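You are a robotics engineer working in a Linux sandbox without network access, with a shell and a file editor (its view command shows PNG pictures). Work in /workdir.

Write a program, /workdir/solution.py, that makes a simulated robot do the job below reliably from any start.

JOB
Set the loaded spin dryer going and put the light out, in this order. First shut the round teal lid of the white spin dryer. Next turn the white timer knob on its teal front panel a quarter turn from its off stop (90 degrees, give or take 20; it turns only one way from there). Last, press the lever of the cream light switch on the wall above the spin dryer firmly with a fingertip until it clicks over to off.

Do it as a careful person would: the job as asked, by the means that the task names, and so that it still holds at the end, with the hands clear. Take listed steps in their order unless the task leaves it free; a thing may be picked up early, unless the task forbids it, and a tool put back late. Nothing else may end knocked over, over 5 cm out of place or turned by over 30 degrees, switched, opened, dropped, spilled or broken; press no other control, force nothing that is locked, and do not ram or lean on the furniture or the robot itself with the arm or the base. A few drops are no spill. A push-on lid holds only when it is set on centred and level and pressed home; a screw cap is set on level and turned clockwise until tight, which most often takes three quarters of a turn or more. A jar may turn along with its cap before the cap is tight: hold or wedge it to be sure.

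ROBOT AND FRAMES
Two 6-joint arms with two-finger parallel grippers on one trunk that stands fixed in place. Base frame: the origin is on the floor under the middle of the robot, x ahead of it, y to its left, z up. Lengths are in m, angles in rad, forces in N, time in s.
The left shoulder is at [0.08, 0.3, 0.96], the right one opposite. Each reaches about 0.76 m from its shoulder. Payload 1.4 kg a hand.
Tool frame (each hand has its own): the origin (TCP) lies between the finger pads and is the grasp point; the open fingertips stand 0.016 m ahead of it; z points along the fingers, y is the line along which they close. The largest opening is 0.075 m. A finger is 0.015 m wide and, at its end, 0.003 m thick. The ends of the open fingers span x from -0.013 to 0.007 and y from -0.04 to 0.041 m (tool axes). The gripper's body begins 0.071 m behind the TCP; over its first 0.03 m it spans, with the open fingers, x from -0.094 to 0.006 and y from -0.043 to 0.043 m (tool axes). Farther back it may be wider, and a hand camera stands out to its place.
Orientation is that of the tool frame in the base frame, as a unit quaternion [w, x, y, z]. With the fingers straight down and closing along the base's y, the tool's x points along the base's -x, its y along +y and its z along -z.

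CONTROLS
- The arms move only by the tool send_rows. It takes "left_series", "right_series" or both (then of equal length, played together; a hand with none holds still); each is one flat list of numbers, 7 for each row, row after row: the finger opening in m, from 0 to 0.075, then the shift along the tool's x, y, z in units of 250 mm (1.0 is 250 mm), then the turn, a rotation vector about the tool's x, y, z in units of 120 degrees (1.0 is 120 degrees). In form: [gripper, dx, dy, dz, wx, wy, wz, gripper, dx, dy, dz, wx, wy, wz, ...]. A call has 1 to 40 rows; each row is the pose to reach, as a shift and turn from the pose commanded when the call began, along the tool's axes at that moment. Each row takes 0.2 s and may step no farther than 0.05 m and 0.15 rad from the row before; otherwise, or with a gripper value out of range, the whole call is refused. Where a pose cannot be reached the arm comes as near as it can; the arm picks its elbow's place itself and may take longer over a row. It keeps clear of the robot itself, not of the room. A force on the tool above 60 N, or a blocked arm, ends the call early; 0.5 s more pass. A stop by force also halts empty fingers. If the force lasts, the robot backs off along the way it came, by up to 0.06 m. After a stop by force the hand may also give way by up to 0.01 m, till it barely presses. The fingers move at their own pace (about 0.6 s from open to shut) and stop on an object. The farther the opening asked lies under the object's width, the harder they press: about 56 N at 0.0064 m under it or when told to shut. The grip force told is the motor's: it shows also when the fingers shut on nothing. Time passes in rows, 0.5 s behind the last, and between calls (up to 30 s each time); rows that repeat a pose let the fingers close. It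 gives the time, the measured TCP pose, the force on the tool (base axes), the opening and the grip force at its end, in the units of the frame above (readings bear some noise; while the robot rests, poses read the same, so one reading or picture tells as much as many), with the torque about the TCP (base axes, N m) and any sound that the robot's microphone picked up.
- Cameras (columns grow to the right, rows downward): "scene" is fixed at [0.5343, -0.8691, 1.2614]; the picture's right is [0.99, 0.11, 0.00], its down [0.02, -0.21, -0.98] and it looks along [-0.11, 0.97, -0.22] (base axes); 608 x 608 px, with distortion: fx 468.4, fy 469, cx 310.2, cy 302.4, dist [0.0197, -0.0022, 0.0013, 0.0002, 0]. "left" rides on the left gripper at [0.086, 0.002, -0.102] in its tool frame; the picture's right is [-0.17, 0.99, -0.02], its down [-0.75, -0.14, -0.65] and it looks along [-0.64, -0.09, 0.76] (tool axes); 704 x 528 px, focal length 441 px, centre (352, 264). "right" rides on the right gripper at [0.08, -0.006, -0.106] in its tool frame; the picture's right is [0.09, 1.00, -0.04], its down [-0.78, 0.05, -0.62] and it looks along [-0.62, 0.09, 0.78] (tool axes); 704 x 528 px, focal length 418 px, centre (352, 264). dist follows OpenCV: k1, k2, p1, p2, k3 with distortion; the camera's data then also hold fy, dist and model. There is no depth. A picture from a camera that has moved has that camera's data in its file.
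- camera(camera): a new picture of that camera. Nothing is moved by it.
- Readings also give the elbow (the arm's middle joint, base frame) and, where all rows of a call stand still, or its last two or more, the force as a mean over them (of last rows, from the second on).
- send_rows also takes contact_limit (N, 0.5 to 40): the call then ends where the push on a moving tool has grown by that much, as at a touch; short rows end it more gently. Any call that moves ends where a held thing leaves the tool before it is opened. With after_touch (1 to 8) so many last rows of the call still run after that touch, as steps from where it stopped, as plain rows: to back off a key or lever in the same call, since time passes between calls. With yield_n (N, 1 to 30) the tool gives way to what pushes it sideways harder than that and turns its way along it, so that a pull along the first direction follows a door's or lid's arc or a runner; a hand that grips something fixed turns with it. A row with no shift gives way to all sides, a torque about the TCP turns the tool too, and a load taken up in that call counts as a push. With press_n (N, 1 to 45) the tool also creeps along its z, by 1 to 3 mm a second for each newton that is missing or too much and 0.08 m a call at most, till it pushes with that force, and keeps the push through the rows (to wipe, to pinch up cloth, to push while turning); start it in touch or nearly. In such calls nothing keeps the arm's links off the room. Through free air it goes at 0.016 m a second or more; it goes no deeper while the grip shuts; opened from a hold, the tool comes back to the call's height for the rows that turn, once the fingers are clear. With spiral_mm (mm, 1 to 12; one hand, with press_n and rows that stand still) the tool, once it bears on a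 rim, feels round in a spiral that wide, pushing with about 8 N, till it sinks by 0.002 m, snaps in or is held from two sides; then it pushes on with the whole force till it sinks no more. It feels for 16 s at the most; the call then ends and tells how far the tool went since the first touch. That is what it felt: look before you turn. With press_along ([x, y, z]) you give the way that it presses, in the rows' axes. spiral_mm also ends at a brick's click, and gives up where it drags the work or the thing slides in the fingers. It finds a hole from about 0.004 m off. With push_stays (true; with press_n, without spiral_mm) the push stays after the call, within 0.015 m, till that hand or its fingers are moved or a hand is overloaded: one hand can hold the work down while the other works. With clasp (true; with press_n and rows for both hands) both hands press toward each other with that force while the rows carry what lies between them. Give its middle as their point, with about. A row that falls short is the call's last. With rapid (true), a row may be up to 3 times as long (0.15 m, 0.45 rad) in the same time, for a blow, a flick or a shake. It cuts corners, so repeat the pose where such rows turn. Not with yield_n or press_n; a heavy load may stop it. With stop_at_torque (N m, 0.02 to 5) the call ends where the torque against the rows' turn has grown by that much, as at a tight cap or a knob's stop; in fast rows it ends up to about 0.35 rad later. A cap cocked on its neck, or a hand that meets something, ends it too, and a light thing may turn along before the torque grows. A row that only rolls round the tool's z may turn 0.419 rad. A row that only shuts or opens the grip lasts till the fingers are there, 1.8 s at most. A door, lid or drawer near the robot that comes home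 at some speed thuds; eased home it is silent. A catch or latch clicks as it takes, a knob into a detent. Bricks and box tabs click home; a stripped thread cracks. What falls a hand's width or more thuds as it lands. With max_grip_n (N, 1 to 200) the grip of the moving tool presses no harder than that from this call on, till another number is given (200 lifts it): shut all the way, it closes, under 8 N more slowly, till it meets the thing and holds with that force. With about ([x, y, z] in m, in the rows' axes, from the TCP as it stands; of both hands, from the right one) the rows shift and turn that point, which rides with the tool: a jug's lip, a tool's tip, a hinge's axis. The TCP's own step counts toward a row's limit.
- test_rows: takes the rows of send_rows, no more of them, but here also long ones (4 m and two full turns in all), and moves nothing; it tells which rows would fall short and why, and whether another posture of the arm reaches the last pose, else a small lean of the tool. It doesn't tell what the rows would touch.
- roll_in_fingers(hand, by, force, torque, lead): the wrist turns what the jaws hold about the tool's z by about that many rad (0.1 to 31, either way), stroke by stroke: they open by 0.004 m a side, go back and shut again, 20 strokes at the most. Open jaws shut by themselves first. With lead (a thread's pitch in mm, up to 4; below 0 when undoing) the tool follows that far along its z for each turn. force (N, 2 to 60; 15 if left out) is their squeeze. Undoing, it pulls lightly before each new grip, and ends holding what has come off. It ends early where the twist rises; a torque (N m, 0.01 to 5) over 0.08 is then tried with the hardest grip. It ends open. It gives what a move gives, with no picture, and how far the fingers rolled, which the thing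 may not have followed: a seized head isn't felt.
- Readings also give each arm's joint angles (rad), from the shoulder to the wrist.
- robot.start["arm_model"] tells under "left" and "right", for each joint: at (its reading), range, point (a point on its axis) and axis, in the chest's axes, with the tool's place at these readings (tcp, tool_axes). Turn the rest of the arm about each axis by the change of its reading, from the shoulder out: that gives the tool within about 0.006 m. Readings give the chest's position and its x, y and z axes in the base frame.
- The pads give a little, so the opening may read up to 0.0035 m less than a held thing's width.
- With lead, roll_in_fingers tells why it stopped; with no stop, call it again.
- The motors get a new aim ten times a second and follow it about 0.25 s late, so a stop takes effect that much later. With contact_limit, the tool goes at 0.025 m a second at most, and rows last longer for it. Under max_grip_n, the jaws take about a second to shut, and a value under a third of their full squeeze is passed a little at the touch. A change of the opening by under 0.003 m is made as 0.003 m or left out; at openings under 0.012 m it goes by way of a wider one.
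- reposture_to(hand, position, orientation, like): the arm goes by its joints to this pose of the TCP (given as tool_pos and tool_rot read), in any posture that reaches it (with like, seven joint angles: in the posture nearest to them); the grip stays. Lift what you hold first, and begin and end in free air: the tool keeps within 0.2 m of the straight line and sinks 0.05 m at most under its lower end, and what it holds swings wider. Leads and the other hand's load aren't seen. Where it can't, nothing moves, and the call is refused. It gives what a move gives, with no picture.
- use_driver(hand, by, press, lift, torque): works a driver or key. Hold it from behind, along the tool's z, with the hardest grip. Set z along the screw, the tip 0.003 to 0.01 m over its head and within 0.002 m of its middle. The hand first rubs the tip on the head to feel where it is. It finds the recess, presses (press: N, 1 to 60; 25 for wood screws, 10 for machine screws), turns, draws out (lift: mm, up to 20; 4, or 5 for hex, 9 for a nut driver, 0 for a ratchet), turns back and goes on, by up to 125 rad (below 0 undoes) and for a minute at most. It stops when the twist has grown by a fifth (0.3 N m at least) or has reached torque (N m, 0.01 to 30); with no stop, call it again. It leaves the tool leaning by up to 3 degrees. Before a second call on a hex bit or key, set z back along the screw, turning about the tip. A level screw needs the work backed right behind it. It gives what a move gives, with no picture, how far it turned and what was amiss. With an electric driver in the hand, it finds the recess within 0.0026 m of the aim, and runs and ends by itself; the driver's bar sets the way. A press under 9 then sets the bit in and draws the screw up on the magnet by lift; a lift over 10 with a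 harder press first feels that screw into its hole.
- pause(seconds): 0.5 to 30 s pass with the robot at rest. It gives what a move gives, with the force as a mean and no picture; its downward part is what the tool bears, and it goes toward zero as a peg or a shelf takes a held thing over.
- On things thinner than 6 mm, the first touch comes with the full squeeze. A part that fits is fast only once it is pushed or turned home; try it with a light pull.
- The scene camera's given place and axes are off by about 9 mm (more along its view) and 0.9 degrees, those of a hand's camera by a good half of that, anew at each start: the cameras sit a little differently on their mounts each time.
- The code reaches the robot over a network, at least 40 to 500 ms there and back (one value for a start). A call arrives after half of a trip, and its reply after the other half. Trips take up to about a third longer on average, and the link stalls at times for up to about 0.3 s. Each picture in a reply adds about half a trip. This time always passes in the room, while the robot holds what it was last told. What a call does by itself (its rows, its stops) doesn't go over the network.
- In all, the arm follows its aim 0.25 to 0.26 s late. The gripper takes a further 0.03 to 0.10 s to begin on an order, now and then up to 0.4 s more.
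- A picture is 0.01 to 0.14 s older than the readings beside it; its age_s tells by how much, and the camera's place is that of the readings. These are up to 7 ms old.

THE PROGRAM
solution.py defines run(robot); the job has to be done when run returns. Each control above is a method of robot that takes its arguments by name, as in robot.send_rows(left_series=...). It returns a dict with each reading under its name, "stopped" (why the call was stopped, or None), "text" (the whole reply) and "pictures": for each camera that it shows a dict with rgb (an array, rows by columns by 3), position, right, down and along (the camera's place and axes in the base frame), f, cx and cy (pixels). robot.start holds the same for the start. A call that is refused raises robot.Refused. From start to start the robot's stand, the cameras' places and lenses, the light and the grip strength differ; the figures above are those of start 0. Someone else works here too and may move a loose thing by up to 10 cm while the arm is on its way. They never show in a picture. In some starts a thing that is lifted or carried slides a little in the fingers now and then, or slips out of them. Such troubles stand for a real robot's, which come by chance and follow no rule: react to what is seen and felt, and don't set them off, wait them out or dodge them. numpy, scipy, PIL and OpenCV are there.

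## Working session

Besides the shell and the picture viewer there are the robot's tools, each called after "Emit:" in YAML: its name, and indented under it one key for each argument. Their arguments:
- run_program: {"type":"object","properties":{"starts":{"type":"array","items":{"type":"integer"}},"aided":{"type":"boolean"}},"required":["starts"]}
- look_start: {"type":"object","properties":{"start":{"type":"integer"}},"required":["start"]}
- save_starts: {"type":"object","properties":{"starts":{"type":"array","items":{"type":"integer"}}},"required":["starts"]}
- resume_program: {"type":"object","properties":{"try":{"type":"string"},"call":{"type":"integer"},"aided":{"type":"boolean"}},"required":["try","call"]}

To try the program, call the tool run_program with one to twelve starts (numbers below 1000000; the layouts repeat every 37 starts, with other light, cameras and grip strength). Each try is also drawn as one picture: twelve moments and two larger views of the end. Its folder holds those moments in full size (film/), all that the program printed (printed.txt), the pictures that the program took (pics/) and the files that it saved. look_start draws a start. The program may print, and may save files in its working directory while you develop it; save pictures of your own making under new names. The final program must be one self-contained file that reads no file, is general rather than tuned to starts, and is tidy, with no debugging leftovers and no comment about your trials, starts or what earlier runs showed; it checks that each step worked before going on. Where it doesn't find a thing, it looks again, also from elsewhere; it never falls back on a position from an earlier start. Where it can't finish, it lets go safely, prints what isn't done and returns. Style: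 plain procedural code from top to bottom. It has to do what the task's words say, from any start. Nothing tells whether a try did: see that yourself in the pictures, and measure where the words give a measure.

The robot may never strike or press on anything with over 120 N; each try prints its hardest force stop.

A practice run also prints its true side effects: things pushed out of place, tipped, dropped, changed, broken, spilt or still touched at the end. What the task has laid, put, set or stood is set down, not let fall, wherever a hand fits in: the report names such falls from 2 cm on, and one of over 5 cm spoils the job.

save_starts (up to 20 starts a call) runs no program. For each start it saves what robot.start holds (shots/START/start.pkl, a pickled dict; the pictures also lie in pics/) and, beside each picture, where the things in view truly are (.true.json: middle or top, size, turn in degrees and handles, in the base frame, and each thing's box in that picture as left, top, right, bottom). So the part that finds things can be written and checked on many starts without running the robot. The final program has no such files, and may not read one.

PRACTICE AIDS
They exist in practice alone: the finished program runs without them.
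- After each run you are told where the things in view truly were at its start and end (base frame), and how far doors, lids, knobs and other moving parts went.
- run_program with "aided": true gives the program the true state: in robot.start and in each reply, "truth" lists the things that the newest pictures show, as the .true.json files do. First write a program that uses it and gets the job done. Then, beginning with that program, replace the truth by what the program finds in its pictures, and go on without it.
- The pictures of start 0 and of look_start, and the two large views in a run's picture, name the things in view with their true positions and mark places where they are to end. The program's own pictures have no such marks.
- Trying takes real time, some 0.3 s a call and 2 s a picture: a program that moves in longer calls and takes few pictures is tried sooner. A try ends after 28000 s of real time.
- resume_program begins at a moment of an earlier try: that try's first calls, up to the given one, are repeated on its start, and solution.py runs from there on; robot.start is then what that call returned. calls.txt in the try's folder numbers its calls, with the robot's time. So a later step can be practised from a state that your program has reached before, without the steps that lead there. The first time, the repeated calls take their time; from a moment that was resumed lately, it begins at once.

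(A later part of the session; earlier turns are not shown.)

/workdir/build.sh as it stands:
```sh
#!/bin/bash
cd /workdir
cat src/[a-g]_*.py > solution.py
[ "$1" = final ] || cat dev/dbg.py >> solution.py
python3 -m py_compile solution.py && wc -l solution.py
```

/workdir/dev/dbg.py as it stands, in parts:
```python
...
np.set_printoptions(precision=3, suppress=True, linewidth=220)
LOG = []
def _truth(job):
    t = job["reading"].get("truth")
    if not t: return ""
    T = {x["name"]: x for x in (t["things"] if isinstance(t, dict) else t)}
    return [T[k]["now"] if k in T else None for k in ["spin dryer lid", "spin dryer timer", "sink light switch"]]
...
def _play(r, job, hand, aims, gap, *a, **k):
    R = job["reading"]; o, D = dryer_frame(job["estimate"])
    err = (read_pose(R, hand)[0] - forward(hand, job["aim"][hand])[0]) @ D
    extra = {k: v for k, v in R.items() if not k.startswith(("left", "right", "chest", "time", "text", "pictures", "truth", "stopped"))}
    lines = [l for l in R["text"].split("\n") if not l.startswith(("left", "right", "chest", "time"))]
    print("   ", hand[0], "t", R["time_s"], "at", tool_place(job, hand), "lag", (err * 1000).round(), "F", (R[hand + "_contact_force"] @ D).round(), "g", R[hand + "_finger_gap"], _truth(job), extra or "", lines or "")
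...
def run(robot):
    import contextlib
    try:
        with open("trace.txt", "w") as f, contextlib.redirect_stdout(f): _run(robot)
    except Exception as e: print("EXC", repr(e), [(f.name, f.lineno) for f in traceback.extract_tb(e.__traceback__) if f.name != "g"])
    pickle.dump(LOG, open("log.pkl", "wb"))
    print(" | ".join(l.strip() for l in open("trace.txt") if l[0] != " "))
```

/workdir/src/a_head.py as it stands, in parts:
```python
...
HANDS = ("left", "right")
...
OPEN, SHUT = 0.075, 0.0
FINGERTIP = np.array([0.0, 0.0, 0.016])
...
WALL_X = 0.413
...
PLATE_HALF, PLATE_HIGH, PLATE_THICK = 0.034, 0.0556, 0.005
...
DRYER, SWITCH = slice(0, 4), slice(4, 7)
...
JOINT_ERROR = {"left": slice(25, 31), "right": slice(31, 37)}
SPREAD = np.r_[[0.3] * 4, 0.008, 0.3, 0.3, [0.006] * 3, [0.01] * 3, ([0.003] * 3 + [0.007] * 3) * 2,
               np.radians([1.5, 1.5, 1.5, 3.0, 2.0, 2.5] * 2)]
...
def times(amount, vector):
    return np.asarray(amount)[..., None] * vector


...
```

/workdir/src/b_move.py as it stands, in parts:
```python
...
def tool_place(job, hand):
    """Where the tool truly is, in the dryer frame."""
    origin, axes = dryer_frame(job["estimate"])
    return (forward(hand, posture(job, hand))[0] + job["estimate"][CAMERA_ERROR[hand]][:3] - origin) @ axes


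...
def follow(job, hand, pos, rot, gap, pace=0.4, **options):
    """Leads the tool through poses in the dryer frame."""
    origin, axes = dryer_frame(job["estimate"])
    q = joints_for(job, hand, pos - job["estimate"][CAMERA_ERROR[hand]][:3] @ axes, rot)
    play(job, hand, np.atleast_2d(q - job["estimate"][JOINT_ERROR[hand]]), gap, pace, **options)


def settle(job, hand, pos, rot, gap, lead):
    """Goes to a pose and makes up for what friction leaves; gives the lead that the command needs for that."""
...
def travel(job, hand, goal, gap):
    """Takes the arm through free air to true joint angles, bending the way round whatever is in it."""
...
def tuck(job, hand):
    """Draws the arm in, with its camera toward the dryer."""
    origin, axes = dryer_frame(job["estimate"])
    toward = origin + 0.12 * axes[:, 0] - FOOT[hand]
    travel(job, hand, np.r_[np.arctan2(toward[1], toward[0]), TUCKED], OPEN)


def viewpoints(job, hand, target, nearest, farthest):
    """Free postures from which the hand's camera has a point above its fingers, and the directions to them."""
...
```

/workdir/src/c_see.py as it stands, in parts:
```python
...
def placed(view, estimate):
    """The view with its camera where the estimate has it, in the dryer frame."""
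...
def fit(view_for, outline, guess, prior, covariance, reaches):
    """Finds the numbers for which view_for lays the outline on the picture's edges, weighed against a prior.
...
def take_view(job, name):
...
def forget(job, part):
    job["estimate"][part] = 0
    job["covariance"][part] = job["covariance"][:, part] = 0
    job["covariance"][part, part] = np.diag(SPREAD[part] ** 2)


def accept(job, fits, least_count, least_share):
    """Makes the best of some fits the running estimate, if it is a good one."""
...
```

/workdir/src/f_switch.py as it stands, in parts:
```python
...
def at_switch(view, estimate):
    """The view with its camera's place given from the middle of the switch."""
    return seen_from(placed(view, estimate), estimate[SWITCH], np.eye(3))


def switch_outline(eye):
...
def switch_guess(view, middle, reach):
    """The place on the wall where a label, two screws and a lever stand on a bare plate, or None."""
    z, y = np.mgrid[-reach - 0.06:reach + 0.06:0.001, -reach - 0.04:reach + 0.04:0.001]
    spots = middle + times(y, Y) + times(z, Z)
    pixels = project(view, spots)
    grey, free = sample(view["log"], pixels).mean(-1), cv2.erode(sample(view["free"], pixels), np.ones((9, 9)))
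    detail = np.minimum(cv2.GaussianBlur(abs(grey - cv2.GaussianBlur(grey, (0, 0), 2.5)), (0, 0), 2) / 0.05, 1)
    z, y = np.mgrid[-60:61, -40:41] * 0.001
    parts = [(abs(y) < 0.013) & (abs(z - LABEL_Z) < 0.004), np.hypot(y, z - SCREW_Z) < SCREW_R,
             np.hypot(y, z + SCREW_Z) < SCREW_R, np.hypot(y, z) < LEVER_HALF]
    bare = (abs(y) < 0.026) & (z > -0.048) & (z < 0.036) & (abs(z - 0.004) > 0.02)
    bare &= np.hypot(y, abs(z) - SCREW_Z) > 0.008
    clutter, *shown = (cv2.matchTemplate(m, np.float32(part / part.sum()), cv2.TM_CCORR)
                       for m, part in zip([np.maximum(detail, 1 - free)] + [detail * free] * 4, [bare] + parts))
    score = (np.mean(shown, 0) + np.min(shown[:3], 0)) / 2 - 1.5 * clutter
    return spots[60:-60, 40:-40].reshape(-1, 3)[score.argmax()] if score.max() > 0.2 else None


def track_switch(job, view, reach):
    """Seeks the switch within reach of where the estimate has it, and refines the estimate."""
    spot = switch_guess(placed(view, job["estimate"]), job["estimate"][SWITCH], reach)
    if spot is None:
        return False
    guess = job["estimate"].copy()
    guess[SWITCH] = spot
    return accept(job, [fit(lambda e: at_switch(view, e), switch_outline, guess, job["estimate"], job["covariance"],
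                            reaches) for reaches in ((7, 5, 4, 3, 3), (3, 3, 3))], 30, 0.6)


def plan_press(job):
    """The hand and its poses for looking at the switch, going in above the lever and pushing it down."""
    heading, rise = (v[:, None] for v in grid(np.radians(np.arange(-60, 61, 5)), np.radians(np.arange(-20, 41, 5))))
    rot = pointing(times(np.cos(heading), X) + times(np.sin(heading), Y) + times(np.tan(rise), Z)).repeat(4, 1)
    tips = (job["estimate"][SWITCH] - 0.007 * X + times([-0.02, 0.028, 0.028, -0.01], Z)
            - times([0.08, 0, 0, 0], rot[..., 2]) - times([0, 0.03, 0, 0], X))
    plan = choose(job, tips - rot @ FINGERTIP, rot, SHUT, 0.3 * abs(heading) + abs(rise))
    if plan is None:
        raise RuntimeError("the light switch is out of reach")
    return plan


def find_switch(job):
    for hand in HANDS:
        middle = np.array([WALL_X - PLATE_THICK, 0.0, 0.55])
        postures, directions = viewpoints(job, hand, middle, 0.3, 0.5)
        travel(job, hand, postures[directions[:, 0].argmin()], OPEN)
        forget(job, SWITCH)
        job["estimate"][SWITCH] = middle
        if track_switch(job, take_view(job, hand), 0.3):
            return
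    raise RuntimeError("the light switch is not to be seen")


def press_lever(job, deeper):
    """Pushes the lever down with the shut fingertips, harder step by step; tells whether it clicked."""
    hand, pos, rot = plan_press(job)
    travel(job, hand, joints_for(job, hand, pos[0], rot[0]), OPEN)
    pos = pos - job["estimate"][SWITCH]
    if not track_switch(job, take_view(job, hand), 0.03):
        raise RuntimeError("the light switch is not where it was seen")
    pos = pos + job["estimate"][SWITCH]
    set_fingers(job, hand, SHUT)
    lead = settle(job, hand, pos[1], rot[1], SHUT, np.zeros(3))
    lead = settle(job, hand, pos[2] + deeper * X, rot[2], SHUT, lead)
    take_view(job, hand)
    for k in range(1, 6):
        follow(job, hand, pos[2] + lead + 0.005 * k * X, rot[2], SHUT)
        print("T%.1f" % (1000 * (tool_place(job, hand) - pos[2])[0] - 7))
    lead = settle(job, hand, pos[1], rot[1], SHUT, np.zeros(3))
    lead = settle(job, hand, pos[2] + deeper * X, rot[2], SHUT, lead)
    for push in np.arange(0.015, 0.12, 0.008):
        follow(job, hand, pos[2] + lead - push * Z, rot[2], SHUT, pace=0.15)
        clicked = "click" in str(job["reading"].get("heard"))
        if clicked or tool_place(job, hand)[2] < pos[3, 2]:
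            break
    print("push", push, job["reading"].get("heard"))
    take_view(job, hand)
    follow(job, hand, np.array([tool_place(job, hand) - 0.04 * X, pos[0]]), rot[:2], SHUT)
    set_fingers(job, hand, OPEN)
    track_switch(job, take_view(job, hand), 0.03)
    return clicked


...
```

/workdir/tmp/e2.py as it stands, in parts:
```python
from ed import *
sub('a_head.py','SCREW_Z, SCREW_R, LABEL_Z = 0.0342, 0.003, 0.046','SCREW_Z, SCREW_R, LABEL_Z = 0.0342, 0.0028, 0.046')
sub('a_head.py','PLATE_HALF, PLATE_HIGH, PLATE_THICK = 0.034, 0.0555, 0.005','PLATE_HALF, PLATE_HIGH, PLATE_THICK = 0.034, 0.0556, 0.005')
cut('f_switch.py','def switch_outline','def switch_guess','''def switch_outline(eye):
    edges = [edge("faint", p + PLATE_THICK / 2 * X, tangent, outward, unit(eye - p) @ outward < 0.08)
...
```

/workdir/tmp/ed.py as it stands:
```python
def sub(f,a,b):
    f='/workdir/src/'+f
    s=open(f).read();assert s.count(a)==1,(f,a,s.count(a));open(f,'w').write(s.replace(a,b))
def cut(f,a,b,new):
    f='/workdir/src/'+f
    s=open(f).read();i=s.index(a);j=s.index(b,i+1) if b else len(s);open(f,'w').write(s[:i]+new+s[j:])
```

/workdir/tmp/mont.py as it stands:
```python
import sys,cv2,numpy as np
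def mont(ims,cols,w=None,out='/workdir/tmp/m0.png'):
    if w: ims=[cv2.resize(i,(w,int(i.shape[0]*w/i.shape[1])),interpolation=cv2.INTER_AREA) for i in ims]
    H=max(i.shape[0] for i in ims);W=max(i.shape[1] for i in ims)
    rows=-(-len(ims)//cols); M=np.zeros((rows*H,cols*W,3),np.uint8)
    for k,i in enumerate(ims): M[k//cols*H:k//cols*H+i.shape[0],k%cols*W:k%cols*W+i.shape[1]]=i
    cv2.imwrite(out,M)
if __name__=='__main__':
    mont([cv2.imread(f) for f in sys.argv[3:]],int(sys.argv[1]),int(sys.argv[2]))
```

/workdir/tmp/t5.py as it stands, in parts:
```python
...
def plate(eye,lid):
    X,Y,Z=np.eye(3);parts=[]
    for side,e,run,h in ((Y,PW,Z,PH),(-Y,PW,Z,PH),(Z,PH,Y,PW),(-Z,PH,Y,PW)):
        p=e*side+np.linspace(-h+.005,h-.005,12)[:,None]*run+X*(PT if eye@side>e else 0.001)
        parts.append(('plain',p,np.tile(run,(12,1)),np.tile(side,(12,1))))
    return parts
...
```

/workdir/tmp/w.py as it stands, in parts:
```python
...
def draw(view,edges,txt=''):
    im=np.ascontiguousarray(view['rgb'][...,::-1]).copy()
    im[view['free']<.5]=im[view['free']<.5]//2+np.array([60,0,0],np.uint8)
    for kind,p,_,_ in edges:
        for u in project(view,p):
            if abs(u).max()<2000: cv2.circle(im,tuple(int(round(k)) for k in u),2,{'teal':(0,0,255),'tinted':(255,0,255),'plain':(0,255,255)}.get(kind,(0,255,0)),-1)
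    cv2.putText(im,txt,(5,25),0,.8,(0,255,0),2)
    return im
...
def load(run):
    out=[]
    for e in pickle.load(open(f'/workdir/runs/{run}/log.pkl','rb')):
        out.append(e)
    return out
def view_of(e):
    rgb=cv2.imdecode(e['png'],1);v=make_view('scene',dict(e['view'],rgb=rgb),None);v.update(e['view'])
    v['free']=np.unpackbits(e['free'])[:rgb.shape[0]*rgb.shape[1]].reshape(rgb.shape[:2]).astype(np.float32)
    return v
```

```bash
cd /workdir/tmp && for s in 2 24 10; do sed -n '/^switch_off/,$p' ../runs/010_start$s/trace.txt | cut -c1-170; done; cat > v5.py <<'EOF'
exec(open('w.py').read())
import sys
ims=[]
for s in sys.argv[2:]:
    for e in load(s):
        if sys.argv[1] in e['where']:
            v=view_of(e);P=at_switch(v,e.get('after',e['estimate']));P['free']=P['free']*0+1
            ims.append(draw(P,switch_outline(P['position']),f'{s}'))
mont(ims,5,420)
EOF
python3 v5.py switch_off 010_start2 010_start24 010_start10
```

```text
switch_off
    l t 115.7 at [0.127 0.093 0.515] lag [1. 4. 1.] F [ 1. 12. -6.] g 0.075 [-0.0, 4.0, 36.0]  
  view 16 left
  fit False 18 0.3 jump [0. 0. 0.] [0. 0. 0.] dryer [ 0.564 -0.134  0.672  0.893] sw [0.408 0.    0.55 ]
    r t 122.5 at [ 0.114 -0.126  0.401] lag [-2. -1.  2.] F [-2.  1.  0.] g 0.075 [-0.0, 4.0, 36.0]  
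  view 17 right
  fit True 44 0.85 jump [-0. -0.  0.] [ 0. -0. -0.] dryer [ 0.564 -0.134  0.672  0.893] sw [0.406 0.135 0.575]
press_lever
  choose left z [ 0.763 -0.64   0.087] x [ 0.067 -0.056 -0.996] joint 0.21 room 0.023
    l t 126.4 at [0.326 0.193 0.54 ] lag [ 0. -3. -7.] F [-0.  1. -1.] g 0.075 [-0.0, 4.0, 36.0]  
  view 18 left
  fit True 42 0.81 jump [-2. -4.  1.] [-0.  2. -1.] dryer [ 0.563 -0.132  0.672  0.897] sw [0.409 0.143 0.575]
    l t 131.6 at [0.324 0.189 0.542] lag [-0. -4. -6.] F [ 1. -3. -0.] g 0.0 [-0.0, 4.0, 36.0]  
    l t 134.3 at [0.357 0.155 0.605] lag [-3.  2.  4.] F [-5.  9. -6.] g 0.0 [-0.0, 4.0, 36.0]  
    l t 135.1 at [0.36  0.154 0.602] lag [-2.  2.  4.] F [-3.  6. -5.] g 0.0 [-0.0, 4.0, 36.0]  
    l t 136.3 at [0.39  0.154 0.602] lag [-2.  2.  4.] F [-6.  7. -7.] g 0.0 [-0.0, 4.0, 36.0]  
  view 19 left
    l t 138.2 at [0.394 0.154 0.603] lag [-3.  2.  4.] F [-5.  7. -6.] g 0.0 [-0.0, 4.0, 36.0]  
T-2.6
    l t 139.1 at [0.399 0.153 0.603] lag [-3.  1.  5.] F [-6.  7. -5.] g 0.0 [-0.0, 4.0, 36.0]  
T1.9
    l t 139.9 at [0.399 0.153 0.604] lag [-8.  1.  6.] F [-6.  7. -5.] g 0.0 [-0.0, 4.0, 36.0]  
T2.3
    l t 140.6 at [0.4   0.152 0.604] lag [-12.  -0.   6.] F [-12.  12.  -9.] g 0.0 [-0.0, 4.0, 36.0]  
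T3.4
    l t 141.4 at [0.401 0.151 0.606] lag [-16.  -1.   8.] F [-8.  7. -4.] g 0.0 [-0.0, 4.0, 36.0]  
T4.0
    l t 143.2 at [0.363 0.15  0.594] lag [ 3. -4. -7.] F [ 5. -7.  6.] g 0.0 [-0.0, 4.0, 35.6]  
    l t 143.9 at [0.361 0.153 0.598] lag [ 4. -4. -9.] F [ 2. -0.  0.] g 0.0 [-0.0, 4.0, 35.6]  
    l t 144.7 at [0.36  0.153 0.599] lag [  4.  -4. -11.] F [ 2. -3. -0.] g 0.0 [-0.0, 4.0, 35.6]  
    l t 145.5 at [0.36  0.154 0.602] lag [ 4. -4. -9.] F [ 0.  1. -3.] g 0.0 [-0.0, 4.0, 35.6]  
    l t 146.7 at [0.384 0.159 0.614] lag [-2.  1.  2.] F [-8. 10. -9.] g 0.0 [-0.0, 4.0, 35.6]  
    l t 147.5 at [0.387 0.157 0.611] lag [-4.  3.  9.] F [ 4. -6.  6.] g 0.0 [-0.0, 4.0, 35.6]  
    l t 148.3 at [0.39  0.153 0.599] lag [-3.  2.  5.] F [ 2. -3.  4.] g 0.0 [-0.0, 4.0, 35.6]  
    l t 149.0 at [0.39  0.152 0.599] lag [-3.  1.  3.] F [-7. 10. -8.] g 0.0 [-0.0, 4.0, 35.6]  
    l t 149.8 at [0.39  0.153 0.602] lag [-3.  1.  4.] F [-4.  5. -4.] g 0.0 [-0.0, 4.0, 35.6]  
    l t 151.8 at [0.392 0.15  0.591] lag [-1. -2.  9.] F [ 3. -6.  5.] g 0.0 [-0.0, 4.0, 35.3]  
    l t 152.9 at [0.391 0.151 0.591] lag [-2. -1. 16.] F [ 5. -9.  8.] g 0.0 [-0.0, 4.0, 34.8]  
    l t 154.1 at [0.391 0.151 0.591] lag [-2. -1. 24.] F [ 4. -7.  5.] g 0.0 [-0.0, 4.0, 34.4]  
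    l t 155.3 at [0.39  0.152 0.59 ] lag [-3. -0. 31.] F [ 3. -5.  5.] g 0.0 [-0.0, 4.0, 34.1]  
    l t 156.4 at [0.388 0.152 0.585] lag [-5. -0. 34.] F [ 3. -4.  6.] g 0.0 [-0.0, 4.0, 22.1]  
    l t 157.4 at [0.388 0.152 0.578] lag [-4. -0. 35.] F [ 3. -6.  6.] g 0.0 [-0.0, 4.0, -0.0] {'heard': 'click'} ['heard: click']
push 0.055 click
  view 20 left
    l t 161.7 at [0.329 0.201 0.542] lag [-0. -4. -5.] F [ 2. -6.  3.] g 0.0 [-0.0, 4.0, -0.0]  
    l t 163.7 at [0.329 0.2   0.541] lag [-0. -4. -6.] F [-1.  1. -2.] g 0.075 [-0.0, 4.0, -0.0]  
  view 21 left
  fit True 43 0.83 jump [-0. -1.  1.] [-0.  0. -0.] dryer [ 0.563 -0.132  0.672  0.897] sw [0.409 0.143 0.574]
press_lever -> True
    l t 168.7 at [0.055 0.458 0.333] lag [ 2. -2.  2.] F [ 2.  2. -2.] g 0.075 [-0.0, 4.0, -0.0]  
    r t 173.3 at [-0.26   0.196  0.331] lag [ 3. -2.  2.] F [ 2. -3.  3.] g 0.075 [-0.0, 4.0, -0.0]  
switch_off
    l t 120.2 at [0.062 0.078 0.548] lag [0. 3. 0.] F [ 2.  7. -8.] g 0.0748 [-0.0, 3.9, 36.0]  
  view 16 left
  fit False 20 0.4 jump [0. 0. 0.] [0. 0. 0.] dryer [ 0.523 -0.064  0.678  0.808] sw [0.408 0.    0.55 ]
    r t 129.0 at [ 0.112 -0.049  0.42 ] lag [-1. -1.  3.] F [-10.   6.  -1.] g 0.075 [-0.0, 3.9, 36.0]  
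  view 17 right
  fit True 52 1.0 jump [ 0. -0.  0.] [ 0.  0. -0.] dryer [ 0.523 -0.064  0.678  0.808] sw [0.406 0.131 0.578]
press_lever
  choose left z [ 0.816 -0.571  0.087] x [ 0.071 -0.05  -0.996] joint 0.24 room 0.031
    l t 135.3 at [0.318 0.187 0.557] lag [-2.  2.  8.] F [-0. -0.  2.] g 0.0748 [-0.0, 3.9, 36.0]  
  view 18 left
  fit True 35 0.67 jump [-2. -6. -1.] [0. 3. 1.] dryer [ 0.522 -0.063  0.678  0.811] sw [0.411 0.139 0.583]
    l t 140.7 at [0.317 0.18  0.554] lag [-2.  1.  5.] F [-0.  1.  0.] g 0.0 [-0.0, 3.9, 36.0]  
    l t 143.8 at [0.358 0.15  0.615] lag [-3.  2.  6.] F [ 1. -1.  1.] g 0.0 [-0.0, 3.9, 36.0]  
    l t 144.6 at [0.36  0.15  0.613] lag [-4.  3.  8.] F [-1.  1.  1.] g 0.0 [-0.0, 3.9, 36.0]  
    l t 145.4 at [0.361 0.148 0.609] lag [-4.  3.  7.] F [ 0. -1.  2.] g 0.0 [-0.0, 3.9, 36.0]  
    l t 146.8 at [0.392 0.147 0.608] lag [-3.  2.  6.] F [-6.  5. -5.] g 0.0 [-0.0, 3.9, 36.0]  
  view 19 left
    l t 148.9 at [0.396 0.147 0.607] lag [-3.  2.  5.] F [-9.  9. -8.] g 0.0 [-0.0, 3.9, 36.0]  
T-1.9
    l t 149.7 at [0.402 0.147 0.607] lag [-3.  2.  5.] F [-9.  9. -9.] g 0.0 [-0.0, 3.9, 36.0]  
T3.6
    l t 150.7 at [0.407 0.147 0.607] lag [-3.  2.  5.] F [-5.  5. -5.] g 0.0 [-0.0, 3.9, 36.0]  
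T8.6
    l t 151.7 at [0.411 0.147 0.608] lag [-4.  1.  6.] F [-4.  4. -4.] g 0.0 [-0.0, 3.9, 36.0]  
T12.2
    l t 152.9 at [0.413 0.146 0.609] lag [-7.  1.  7.] F [-5.  3. -1.] g 0.0 [-0.0, 3.9, 36.0]  
T15.0
    l t 155.3 at [0.364 0.145 0.601] lag [ 3. -4. -8.] F [ 5. -5.  6.] g 0.0 [-0.0, 3.9, 35.9]  
    l t 156.1 at [0.363 0.147 0.605] lag [  4.  -5. -11.] F [ 2. -1. -0.] g 0.0 [-0.0, 3.9, 35.9]  
    l t 156.9 at [0.361 0.149 0.612] lag [ 3. -4. -7.] F [-0.  1. -3.] g 0.0 [-0.0, 3.9, 35.9]  
    l t 157.7 at [0.361 0.149 0.612] lag [ 3. -3. -5.] F [ 4. -4.  4.] g 0.0 [-0.0, 3.9, 35.9]  
    l t 158.5 at [0.361 0.148 0.608] lag [ 3. -4. -6.] F [ 5. -4.  4.] g 0.0 [-0.0, 3.9, 35.9]  
    l t 159.9 at [0.386 0.153 0.619] lag [-3.  2.  4.] F [-8.  7. -9.] g 0.0 [-0.0, 3.9, 35.9]  
    l t 160.7 at [0.389 0.15  0.614] lag [-4.  3.  7.] F [ 1. -2.  4.] g 0.0 [-0.0, 3.9, 35.9]  
    l t 161.5 at [0.391 0.149 0.61 ] lag [-4.  3.  6.] F [ 2. -2.  4.] g 0.0 [-0.0, 3.9, 35.9]  
    l t 163.5 at [0.393 0.144 0.595] lag [-2. -2.  7.] F [ 5. -6.  7.] g 0.0 [-0.0, 3.9, 35.7]  
    l t 164.7 at [0.392 0.144 0.594] lag [-4. -1. 14.] F [ 3. -5.  6.] g 0.0 [-0.0, 3.9, 35.7]  
    l t 166.1 at [0.39  0.145 0.594] lag [-6.  0. 22.] F [ 7. -9.  8.] g 0.0 [-0.0, 3.9, 35.7]  
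    l t 167.3 at [0.389 0.145 0.593] lag [-7.  1. 29.] F [ 3. -4.  6.] g 0.0 [-0.0, 3.9, 35.7]  
    l t 168.6 at [0.388 0.146 0.592] lag [-8.  2. 36.] F [ 4. -4.  7.] g 0.0 [-0.0, 3.9, 35.7]  
    l t 169.8 at [0.388 0.146 0.592] lag [-9.  2. 43.] F [ 2. -4.  7.] g 0.0 [-0.0, 3.9, 35.7]  
    l t 170.8 at [0.388 0.146 0.591] lag [-10.   3.  51.] F [ 3. -4.  8.] g 0.0 [-0.0, 3.9, 35.4]  
    l t 171.8 at [0.387 0.147 0.591] lag [-11.   4.  58.] F [ 4. -7.  7.] g 0.0 [-0.0, 3.9, 35.0]  
    l t 172.8 at [0.386 0.147 0.59 ] lag [-12.   5.  65.] F [ 3. -5.  8.] g 0.0 [-0.0, 3.9, 34.8]  
    l t 173.8 at [0.386 0.148 0.589] lag [-13.   6.  72.] F [ 4. -5.  7.] g 0.0 [-0.0, 3.9, 34.6]  
    l t 174.8 at [0.384 0.149 0.588] lag [-14.   7.  79.] F [ 3. -5.  8.] g 0.0 [-0.0, 3.9, 34.5]  
    l t 175.8 at [0.384 0.149 0.587] lag [-15.   8.  86.] F [ 3. -5.  9.] g 0.0 [-0.0, 3.9, 34.4]  
    l t 176.8 at [0.382 0.15  0.585] lag [-17.   9.  92.] F [ 3. -5.  9.] g 0.0 [-0.0, 3.9, 34.2]  
    l t 177.9 at [0.381 0.15  0.583] lag [-18.  10.  98.] F [ 1. -2.  7.] g 0.0 [-0.0, 3.9, 34.2]  
push 0.11900000000000001 None
  view 20 left
    l t 183.0 at [0.328 0.191 0.549] lag [ 2. -3. -5.] F [ 4. -5.  4.] g 0.0 [-0.0, 3.9, 35.7]  
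    l t 184.6 at [0.328 0.19  0.549] lag [ 2. -4. -5.] F [ 3. -5.  3.] g 0.0747 [-0.0, 3.9, 35.7]  
  view 21 left
  fit True 35 0.67 jump [ 0. -2. -1.] [-0.  0.  0.] dryer [ 0.522 -0.063  0.678  0.812] sw [0.411 0.14  0.583]
press_lever -> False
    l t 189.6 at [0.006 0.386 0.325] lag [ 2. -2.  2.] F [ 2. -2.  4.] g 0.0747 [-0.0, 3.9, 35.7]  
    r t 193.8 at [-0.291  0.118  0.327] lag [ 3. -0.  2.] F [ 2. -2.  3.] g 0.075 [-0.0, 3.9, 35.7]  
switch_off
    l t 104.2 at [0.128 0.157 0.501] lag [-0.  3. -0.] F [1. 2. 0.] g 0.075 [-0.0, 4.0, None]  
  view 14 left
  fit False 25 0.39 jump [0. 0. 0.] [0. 0. 0.] dryer [ 0.415 -0.22   0.682  0.729] sw [0.408 0.    0.55 ]
    r t 108.8 at [ 0.047 -0.01   0.526] lag [-3.  2. -7.] F [-3.  2. -3.] g 0.075 [-0.0, 4.0, 36.0]  
  view 15 right
  fit False 22 0.38 jump [0. 0. 0.] [0. 0. 0.] dryer [ 0.415 -0.22   0.682  0.729] sw [0.408 0.    0.55 ]
```

View /workdir/tmp/m0.png

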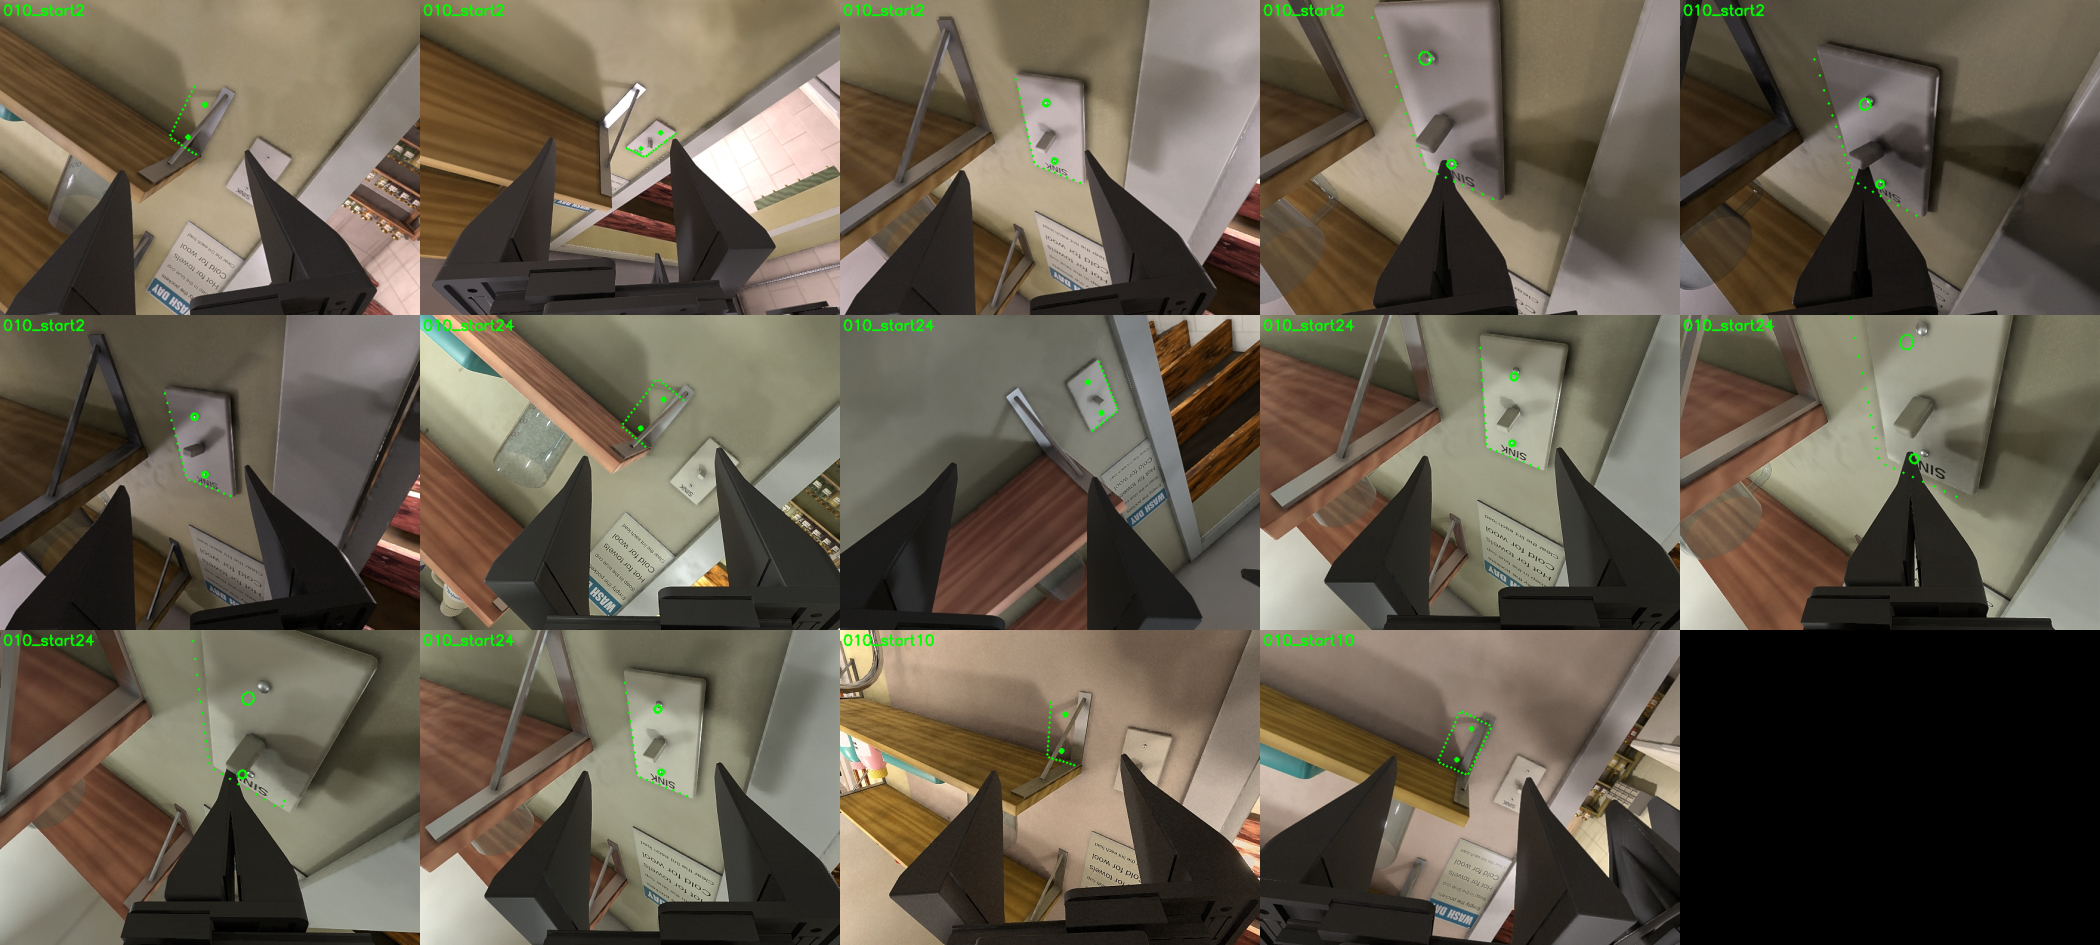

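```bash
cd /workdir/tmp && cat > e3.py <<'EOF'
from ed import *
cut('f_switch.py','def track_switch','def plan_press','''def track_switch(job, view, middle, reach):
    """Seeks the switch within reach of a place on the wall, and puts it into the estimate."""
    forget(job, SWITCH)
    job["estimate"][SWITCH] = middle
    fits = []
    for depth in np.linspace(-0.021, 0.021, 7):
        guess = job["estimate"].copy()
        score, guess[SWITCH] = switch_guess(placed(view, guess), middle + depth * X, reach)
        if score > 0.3:
            fits.append(fit(lambda e: at_switch(view, e), switch_outline, guess, job["estimate"], job["covariance"],
                            (6, 4, 3, 3)))
    return accept(job, fits, 34, 0.65)


''')
sub('f_switch.py','''    return spots[60:-60, 40:-40].reshape(-1, 3)[score.argmax()] if score.max() > 0.2 else None''','''    return score.max(), spots[60:-60, 40:-40].reshape(-1, 3)[score.argmax()]''')
sub('f_switch.py','"""The place on the wall where a label, two screws and a lever stand on a bare plate, or None."""','"""How well, and where, the wall shows a label, two screws and a lever on a bare plate."""')
sub('a_head.py','[0.3] * 4, 0.008, 0.3, 0.3','[0.3] * 4, 0.015, 0.3, 0.3')
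cut('f_switch.py','    tips = (job','    plan = choose','''    tips = (job["estimate"][SWITCH] - 0.016 * X + times([-0.02, 0.026, 0.026, -0.01], Z)
            + times([-0.07, -0.02, 0.009, 0.009], rot[..., 2]))
''')
cut('f_switch.py','def find_switch','def press_lever','''def find_switch(job):
    """Seeks the switch on the wall above the dryer, from several places with either hand."""
    middle = np.array([WALL_X - PLATE_THICK, 0.1, 0.6])
    for hand in HANDS:
        postures, directions = viewpoints(job, hand, middle, 0.3, 0.5)
        for best_way in (-X, -X - 0.5 * Z, 0.5 * Y - X)[:len(postures)]:
            travel(job, hand, postures[(directions @ best_way).argmax()], OPEN)
            if track_switch(job, take_view(job, hand), middle, 0.25):
                return
        tuck(job, hand)
    raise RuntimeError("the light switch is not to be seen")


''')
sub('f_switch.py','''    if not track_switch(job, take_view(job, hand), 0.03):''','''    if not track_switch(job, take_view(job, hand), job["estimate"][SWITCH].copy(), 0.03):''')
sub('f_switch.py','''    track_switch(job, take_view(job, hand), 0.03)
    return''','''    track_switch(job, take_view(job, hand), job["estimate"][SWITCH].copy(), 0.03)
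    return''')
cut('f_switch.py','    lead = settle(job, hand, pos[1], rot[1], SHUT, np.zeros(3))','    for push in','''    lead = settle(job, hand, pos[1], rot[1], SHUT, np.zeros(3))
    lead = settle(job, hand, pos[2] + deeper * X, rot[2], SHUT, lead)
    take_view(job, hand)
    T = []
    for k in range(1, 8):
        follow(job, hand, pos[2] + lead + 0.004 * k * rot[2][:, 2], rot[2], SHUT)
        T.append(1000 * (tool_place(job, hand) + rot[2] @ FINGERTIP - job["estimate"][SWITCH])[0])
    print("T", np.round(T, 1))
    follow(job, hand, pos[1::-1], rot[:2], SHUT)
    lead = settle(job, hand, pos[1], rot[1], SHUT, np.zeros(3))
    lead = settle(job, hand, pos[2] + deeper * X, rot[2], SHUT, lead)
''')
s=open('../dev/dbg.py').read()
s=s.replace('LOG = []\n','LOG = []; MOV = []\n').replace('''    extra = {''','''    MOV.append((hand, job["aim"][hand].copy(), {k: x for k, x in R.items() if k not in ("pictures", "truth", "text")}, _truth(job), [f.name for f in traceback.extract_stack() if f.name not in ("g", "_play")][3:]))
    extra = {''').replace('''    pickle.dump(LOG''','''    pickle.dump(MOV, open("mov.pkl", "wb"))
    pickle.dump(LOG''')
open('../dev/dbg.py','w').write(s)
EOF
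python3 e3.py; cd ..; ./build.sh
```

```text
1041 solution.py
```

Emit:
run_program:
  starts: [24,32,10,29,35,6]
  aided: true

```text
start 24: the program ran to its end; ended at 179 s after 111 calls; force stops 0; side effects: none; picture: runs/011_start24/film.png
truly, at the start (base frame, m): spin dryer lid middle [0.772, 0.179, 0.984], turned to 86.1 degrees (shut 0.0, open 88.0); spin dryer timer middle [0.528, -0.073, 0.673], turned to 0.0 degrees (shut 0.0, open 180.0); sink light switch middle [0.711, 0.318, 1.252], turned to 36.0 degrees (shut 0.0, open 36.0); spin dryer plug middle [0.687, 0.35, 0.618], turned -44.0 degrees; spin dryer basket middle [0.671, 0.075, 0.625], turned to 0.0 degrees (shut 0.0, open 360.0)
truly, at the end (base frame, m): spin dryer lid middle [0.67, 0.073, 0.81], turned to -0.0 degrees (shut 0.0, open 88.0); spin dryer timer middle [0.528, -0.073, 0.673], turned to 3.9 degrees (shut 0.0, open 180.0); sink light switch middle [0.711, 0.318, 1.252], turned to 35.9 degrees (shut 0.0, open 36.0)
truly, parts that move: spin dryer lid turns from 0 (shut) to 88 (open) degrees: 86.1 at the start, -0 to 86.1 on the way, -0 at the end; spin dryer timer turns from 0 (shut) to 180 (open) degrees: 0 at the start, 0 to 89.3 on the way, 3.9 at the end; sink light switch turns from 0 (shut) to 36 (open) degrees: 36 at the start, 35.2 to 36 on the way, 35.9 at the end; spin dryer basket turns from 0 (shut) to 360 (open) degrees: 0 at the start, 0 to 6786.2 on the way, 6786.2 at the end
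LID 85.5 [86.1, 0.0, 36.0] | survey | survey | lower_lid | LID 40.5 [41.3, 0.0, 36.0] | press_lid | felt True 0.0 | LID 0.0 [-0.0, 0.0, 36.0] | turn_knob | KNOB 92.0 | switch_off | press_lever | T [-4.9 -1.2  2.8  6.4  8.4 12.8 16.1] | push 0.08700000000000001 None | press_lever -> False

start 32: the program ran to its end; ended at 174 s after 101 calls; force stops 0; side effects: none; picture: runs/011_start32/film.png
truly, at the start (base frame, m): spin dryer lid middle [0.433, 0.643, 0.97], turned to 71.9 degrees (shut 0.0, open 88.0); spin dryer timer middle [0.441, 0.332, 0.669], turned to 0.0 degrees (shut 0.0, open 180.0); sink light switch middle [0.291, 0.737, 1.247], turned to 36.0 degrees (shut 0.0, open 36.0); spin dryer plug middle [0.251, 0.743, 0.614], turned 1.0 degrees; spin dryer basket middle [0.436, 0.538, 0.62], turned to 0.0 degrees (shut 0.0, open 360.0)
truly, at the end (base frame, m): spin dryer lid middle [0.436, 0.536, 0.805], turned to -0.0 degrees (shut 0.0, open 88.0); spin dryer timer middle [0.441, 0.332, 0.669], turned to 3.9 degrees (shut 0.0, open 180.0); sink light switch middle [0.291, 0.737, 1.24], turned to -0.0 degrees (shut 0.0, open 36.0); spin dryer basket middle [0.436, 0.538, 0.62], turned to 12352.2 degrees (shut 0.0, open 360.0)
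truly, parts that move: spin dryer lid turns from 0 (shut) to 88 (open) degrees: 71.9 at the start, -0 to 71.9 on the way, -0 at the end; spin dryer timer turns from 0 (shut) to 180 (open) degrees: 0 at the start, 0 to 91.7 on the way, 3.9 at the end; sink light switch turns from 0 (shut) to 36 (open) degrees: 36 at the start, -0 to 36 on the way, -0 at the end; spin dryer basket turns from 0 (shut) to 360 (open) degrees: 0 at the start, 0 to 12352.2 on the way, 12352.2 at the end
LID 70.5 [71.9, 0.0, 36.0] | survey | survey | lower_lid | LID 39.0 [38.8, 0.0, 36.0] | press_lid | felt True 0.0 | LID 0.0 [-0.0, 0.0, 36.0] | turn_knob | KNOB None | switch_off | press_lever | T [-3.5  1.   3.7  5.2  5.6  6.1  6.3] | push 0.023 click | press_lever -> True

start 10: the program ran to its end; ended at 155 s after 98 calls; force stops 0; side effects: none; picture: runs/011_start10/film.png
truly, at the start (base frame, m): spin dryer lid middle [0.653, -0.007, 0.983], turned to 76.0 degrees (shut 0.0, open 88.0); spin dryer timer middle [0.414, -0.223, 0.678], turned to 0.0 degrees (shut 0.0, open 180.0); spin dryer basket middle [0.567, -0.085, 0.63], turned to 0.0 degrees (shut 0.0, open 360.0); spin dryer plug middle [0.601, 0.189, 0.623], turned -48.0 degrees
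truly, at the end (base frame, m): spin dryer lid middle [0.565, -0.086, 0.815], turned to -0.0 degrees (shut 0.0, open 88.0); spin dryer timer middle [0.414, -0.223, 0.678], turned to 3.9 degrees (shut 0.0, open 180.0); sink light switch middle [0.623, 0.155, 1.25], turned to -0.0 degrees (shut 0.0, open 36.0)
truly, parts that move: spin dryer lid turns from 0 (shut) to 88 (open) degrees: 76 at the start, -0 to 76 on the way, -0 at the end; spin dryer timer turns from 0 (shut) to 180 (open) degrees: 0 at the start, 0 to 86.4 on the way, 3.9 at the end; spin dryer basket turns from 0 (shut) to 360 (open) degrees: 0 at the start, 0 to 6799.4 on the way, 6799.4 at the end; sink light switch turns from 0 (shut) to 36 (open) degrees: 36 at the start, -0 to 36 on the way, -0 at the end
LID 76.5 [76.0, 0.0, None] | survey | survey | lower_lid | LID 40.5 [40.2, 0.0, None] | press_lid | felt True 0.0086 | LID 0.0 [-0.0, 0.0, None] | turn_knob | KNOB None | switch_off | press_lever | T [-3.   0.3  0.7  1.2  1.4 -1.6 -0.7] | push 0.063 click | press_lever -> True

start 29: the program ran to its end; ended at 175 s after 98 calls; force stops 0; side effects: none; picture: runs/011_start29/film.png
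truly, at the start (base frame, m): spin dryer lid middle [0.705, 0.157, 0.955], turned to 52.0 degrees (shut 0.0, open 88.0); spin dryer timer middle [0.537, -0.044, 0.684], turned to 0.0 degrees (shut 0.0, open 180.0); sink light switch middle [0.692, 0.359, 1.262], turned to 36.0 degrees (shut 0.0, open 36.0); spin dryer plug middle [0.666, 0.39, 0.629], turned -40.0 degrees; spin dryer basket middle [0.669, 0.114, 0.636], turned to 0.0 degrees (shut 0.0, open 360.0)
truly, at the end (base frame, m): spin dryer lid middle [0.668, 0.113, 0.821], turned to -0.0 degrees (shut 0.0, open 88.0); spin dryer timer middle [0.537, -0.044, 0.684], turned to 3.9 degrees (shut 0.0, open 180.0); sink light switch middle [0.692, 0.359, 1.256], turned to -0.0 degrees (shut 0.0, open 36.0)
truly, parts that move: spin dryer lid turns from 0 (shut) to 88 (open) degrees: 52 at the start, -0 to 52 on the way, -0 at the end; spin dryer timer turns from 0 (shut) to 180 (open) degrees: 0 at the start, 0 to 88.4 on the way, 3.9 at the end; sink light switch turns from 0 (shut) to 36 (open) degrees: 36 at the start, -0 to 36 on the way, -0 at the end; spin dryer basket turns from 0 (shut) to 360 (open) degrees: 0 at the start, 0 to 6007.4 on the way, 6007.4 at the end
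LID 52.5 [52.0, 0.0, 36.0] | survey | survey | lower_lid | LID 42.0 [41.8, 0.0, 36.0] | press_lid | felt True 0.0004 | LID 0.0 [-0.0, 0.0, 36.0] | turn_knob | KNOB None | switch_off | press_lever | T [-4.5 -1.4  0.9 -0.9 -0.8 -0.9 -0.9] | push 0.031 click | press_lever -> True

start 35: the program ran to its end; ended at 190 s after 105 calls; force stops 0; side effects: none; picture: runs/011_start35/film.png
truly, at the start (base frame, m): spin dryer lid middle [0.748, 0.174, 0.983], turned to 71.2 degrees (shut 0.0, open 88.0); spin dryer timer middle [0.546, -0.06, 0.683], turned to 0.0 degrees (shut 0.0, open 180.0); sink light switch middle [0.707, 0.341, 1.262], turned to 36.0 degrees (shut 0.0, open 36.0); spin dryer plug middle [0.681, 0.372, 0.628], turned -41.0 degrees; spin dryer basket middle [0.681, 0.096, 0.635], turned to 0.0 degrees (shut 0.0, open 360.0)
truly, at the end (base frame, m): spin dryer lid middle [0.679, 0.094, 0.82], turned to -0.0 degrees (shut 0.0, open 88.0); spin dryer timer middle [0.546, -0.06, 0.683], turned to 3.9 degrees (shut 0.0, open 180.0); sink light switch middle [0.707, 0.341, 1.255], turned to -0.0 degrees (shut 0.0, open 36.0)
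truly, parts that move: spin dryer lid turns from 0 (shut) to 88 (open) degrees: 71.2 at the start, -0 to 71.2 on the way, -0 at the end; spin dryer timer turns from 0 (shut) to 180 (open) degrees: 0 at the start, 0 to 87.5 on the way, 3.9 at the end; sink light switch turns from 0 (shut) to 36 (open) degrees: 36 at the start, -0 to 36 on the way, -0 at the end; spin dryer basket turns from 0 (shut) to 360 (open) degrees: 0 at the start, 0 to 6337.4 on the way, 6337.4 at the end
LID 69.0 [71.2, 0.0, 36.0] | survey | survey | lower_lid | LID 42.0 [41.5, 0.0, 36.0] | press_lid | felt True 0.0 | LID 0.0 [-0.0, 0.0, 36.0] | turn_knob | KNOB None | switch_off | press_lever | T [-7.  -3.9 -1.5  2.8  4.4  5.7  7.7] | push 0.047 click | press_lever -> True

start 6: the program ran to its end; ended at 166 s after 98 calls; force stops 0; side effects: none; picture: runs/011_start6/film.png
truly, at the start (base frame, m): spin dryer lid middle [0.401, 0.586, 0.932], turned to 45.3 degrees (shut 0.0, open 88.0); spin dryer timer middle [0.411, 0.338, 0.675], turned to 0.0 degrees (shut 0.0, open 180.0); sink light switch middle [0.255, 0.741, 1.253], turned to 36.0 degrees (shut 0.0, open 36.0); spin dryer plug middle [0.214, 0.746, 0.62], turned 2.0 degrees; spin dryer basket middle [0.403, 0.544, 0.626], turned to 0.0 degrees (shut 0.0, open 360.0)
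truly, at the end (base frame, m): spin dryer lid middle [0.403, 0.542, 0.811], turned to -0.0 degrees (shut 0.0, open 88.0); spin dryer timer middle [0.411, 0.338, 0.675], turned to 3.9 degrees (shut 0.0, open 180.0); sink light switch middle [0.255, 0.741, 1.246], turned to -0.0 degrees (shut 0.0, open 36.0); spin dryer basket middle [0.403, 0.544, 0.626], turned to 12352.2 degrees (shut 0.0, open 360.0)
truly, parts that move: spin dryer lid turns from 0 (shut) to 88 (open) degrees: 45.3 at the start, -0 to 45.3 on the way, -0 at the end; spin dryer timer turns from 0 (shut) to 180 (open) degrees: 0 at the start, 0 to 90.7 on the way, 3.9 at the end; sink light switch turns from 0 (shut) to 36 (open) degrees: 36 at the start, -0 to 36 on the way, -0 at the end; spin dryer basket turns from 0 (shut) to 360 (open) degrees: 0 at the start, 0 to 12352.2 on the way, 12352.2 at the end
LID 45.0 [45.3, 0.0, 36.0] | survey | survey | press_lid | felt True 0.0 | LID 0.0 [-0.0, 0.0, 36.0] | turn_knob | KNOB None | switch_off | press_lever | T [-4.7 -1.7  3.3  6.   6.4  6.8  7. ] | push 0.111 click | press_lever -> True
```

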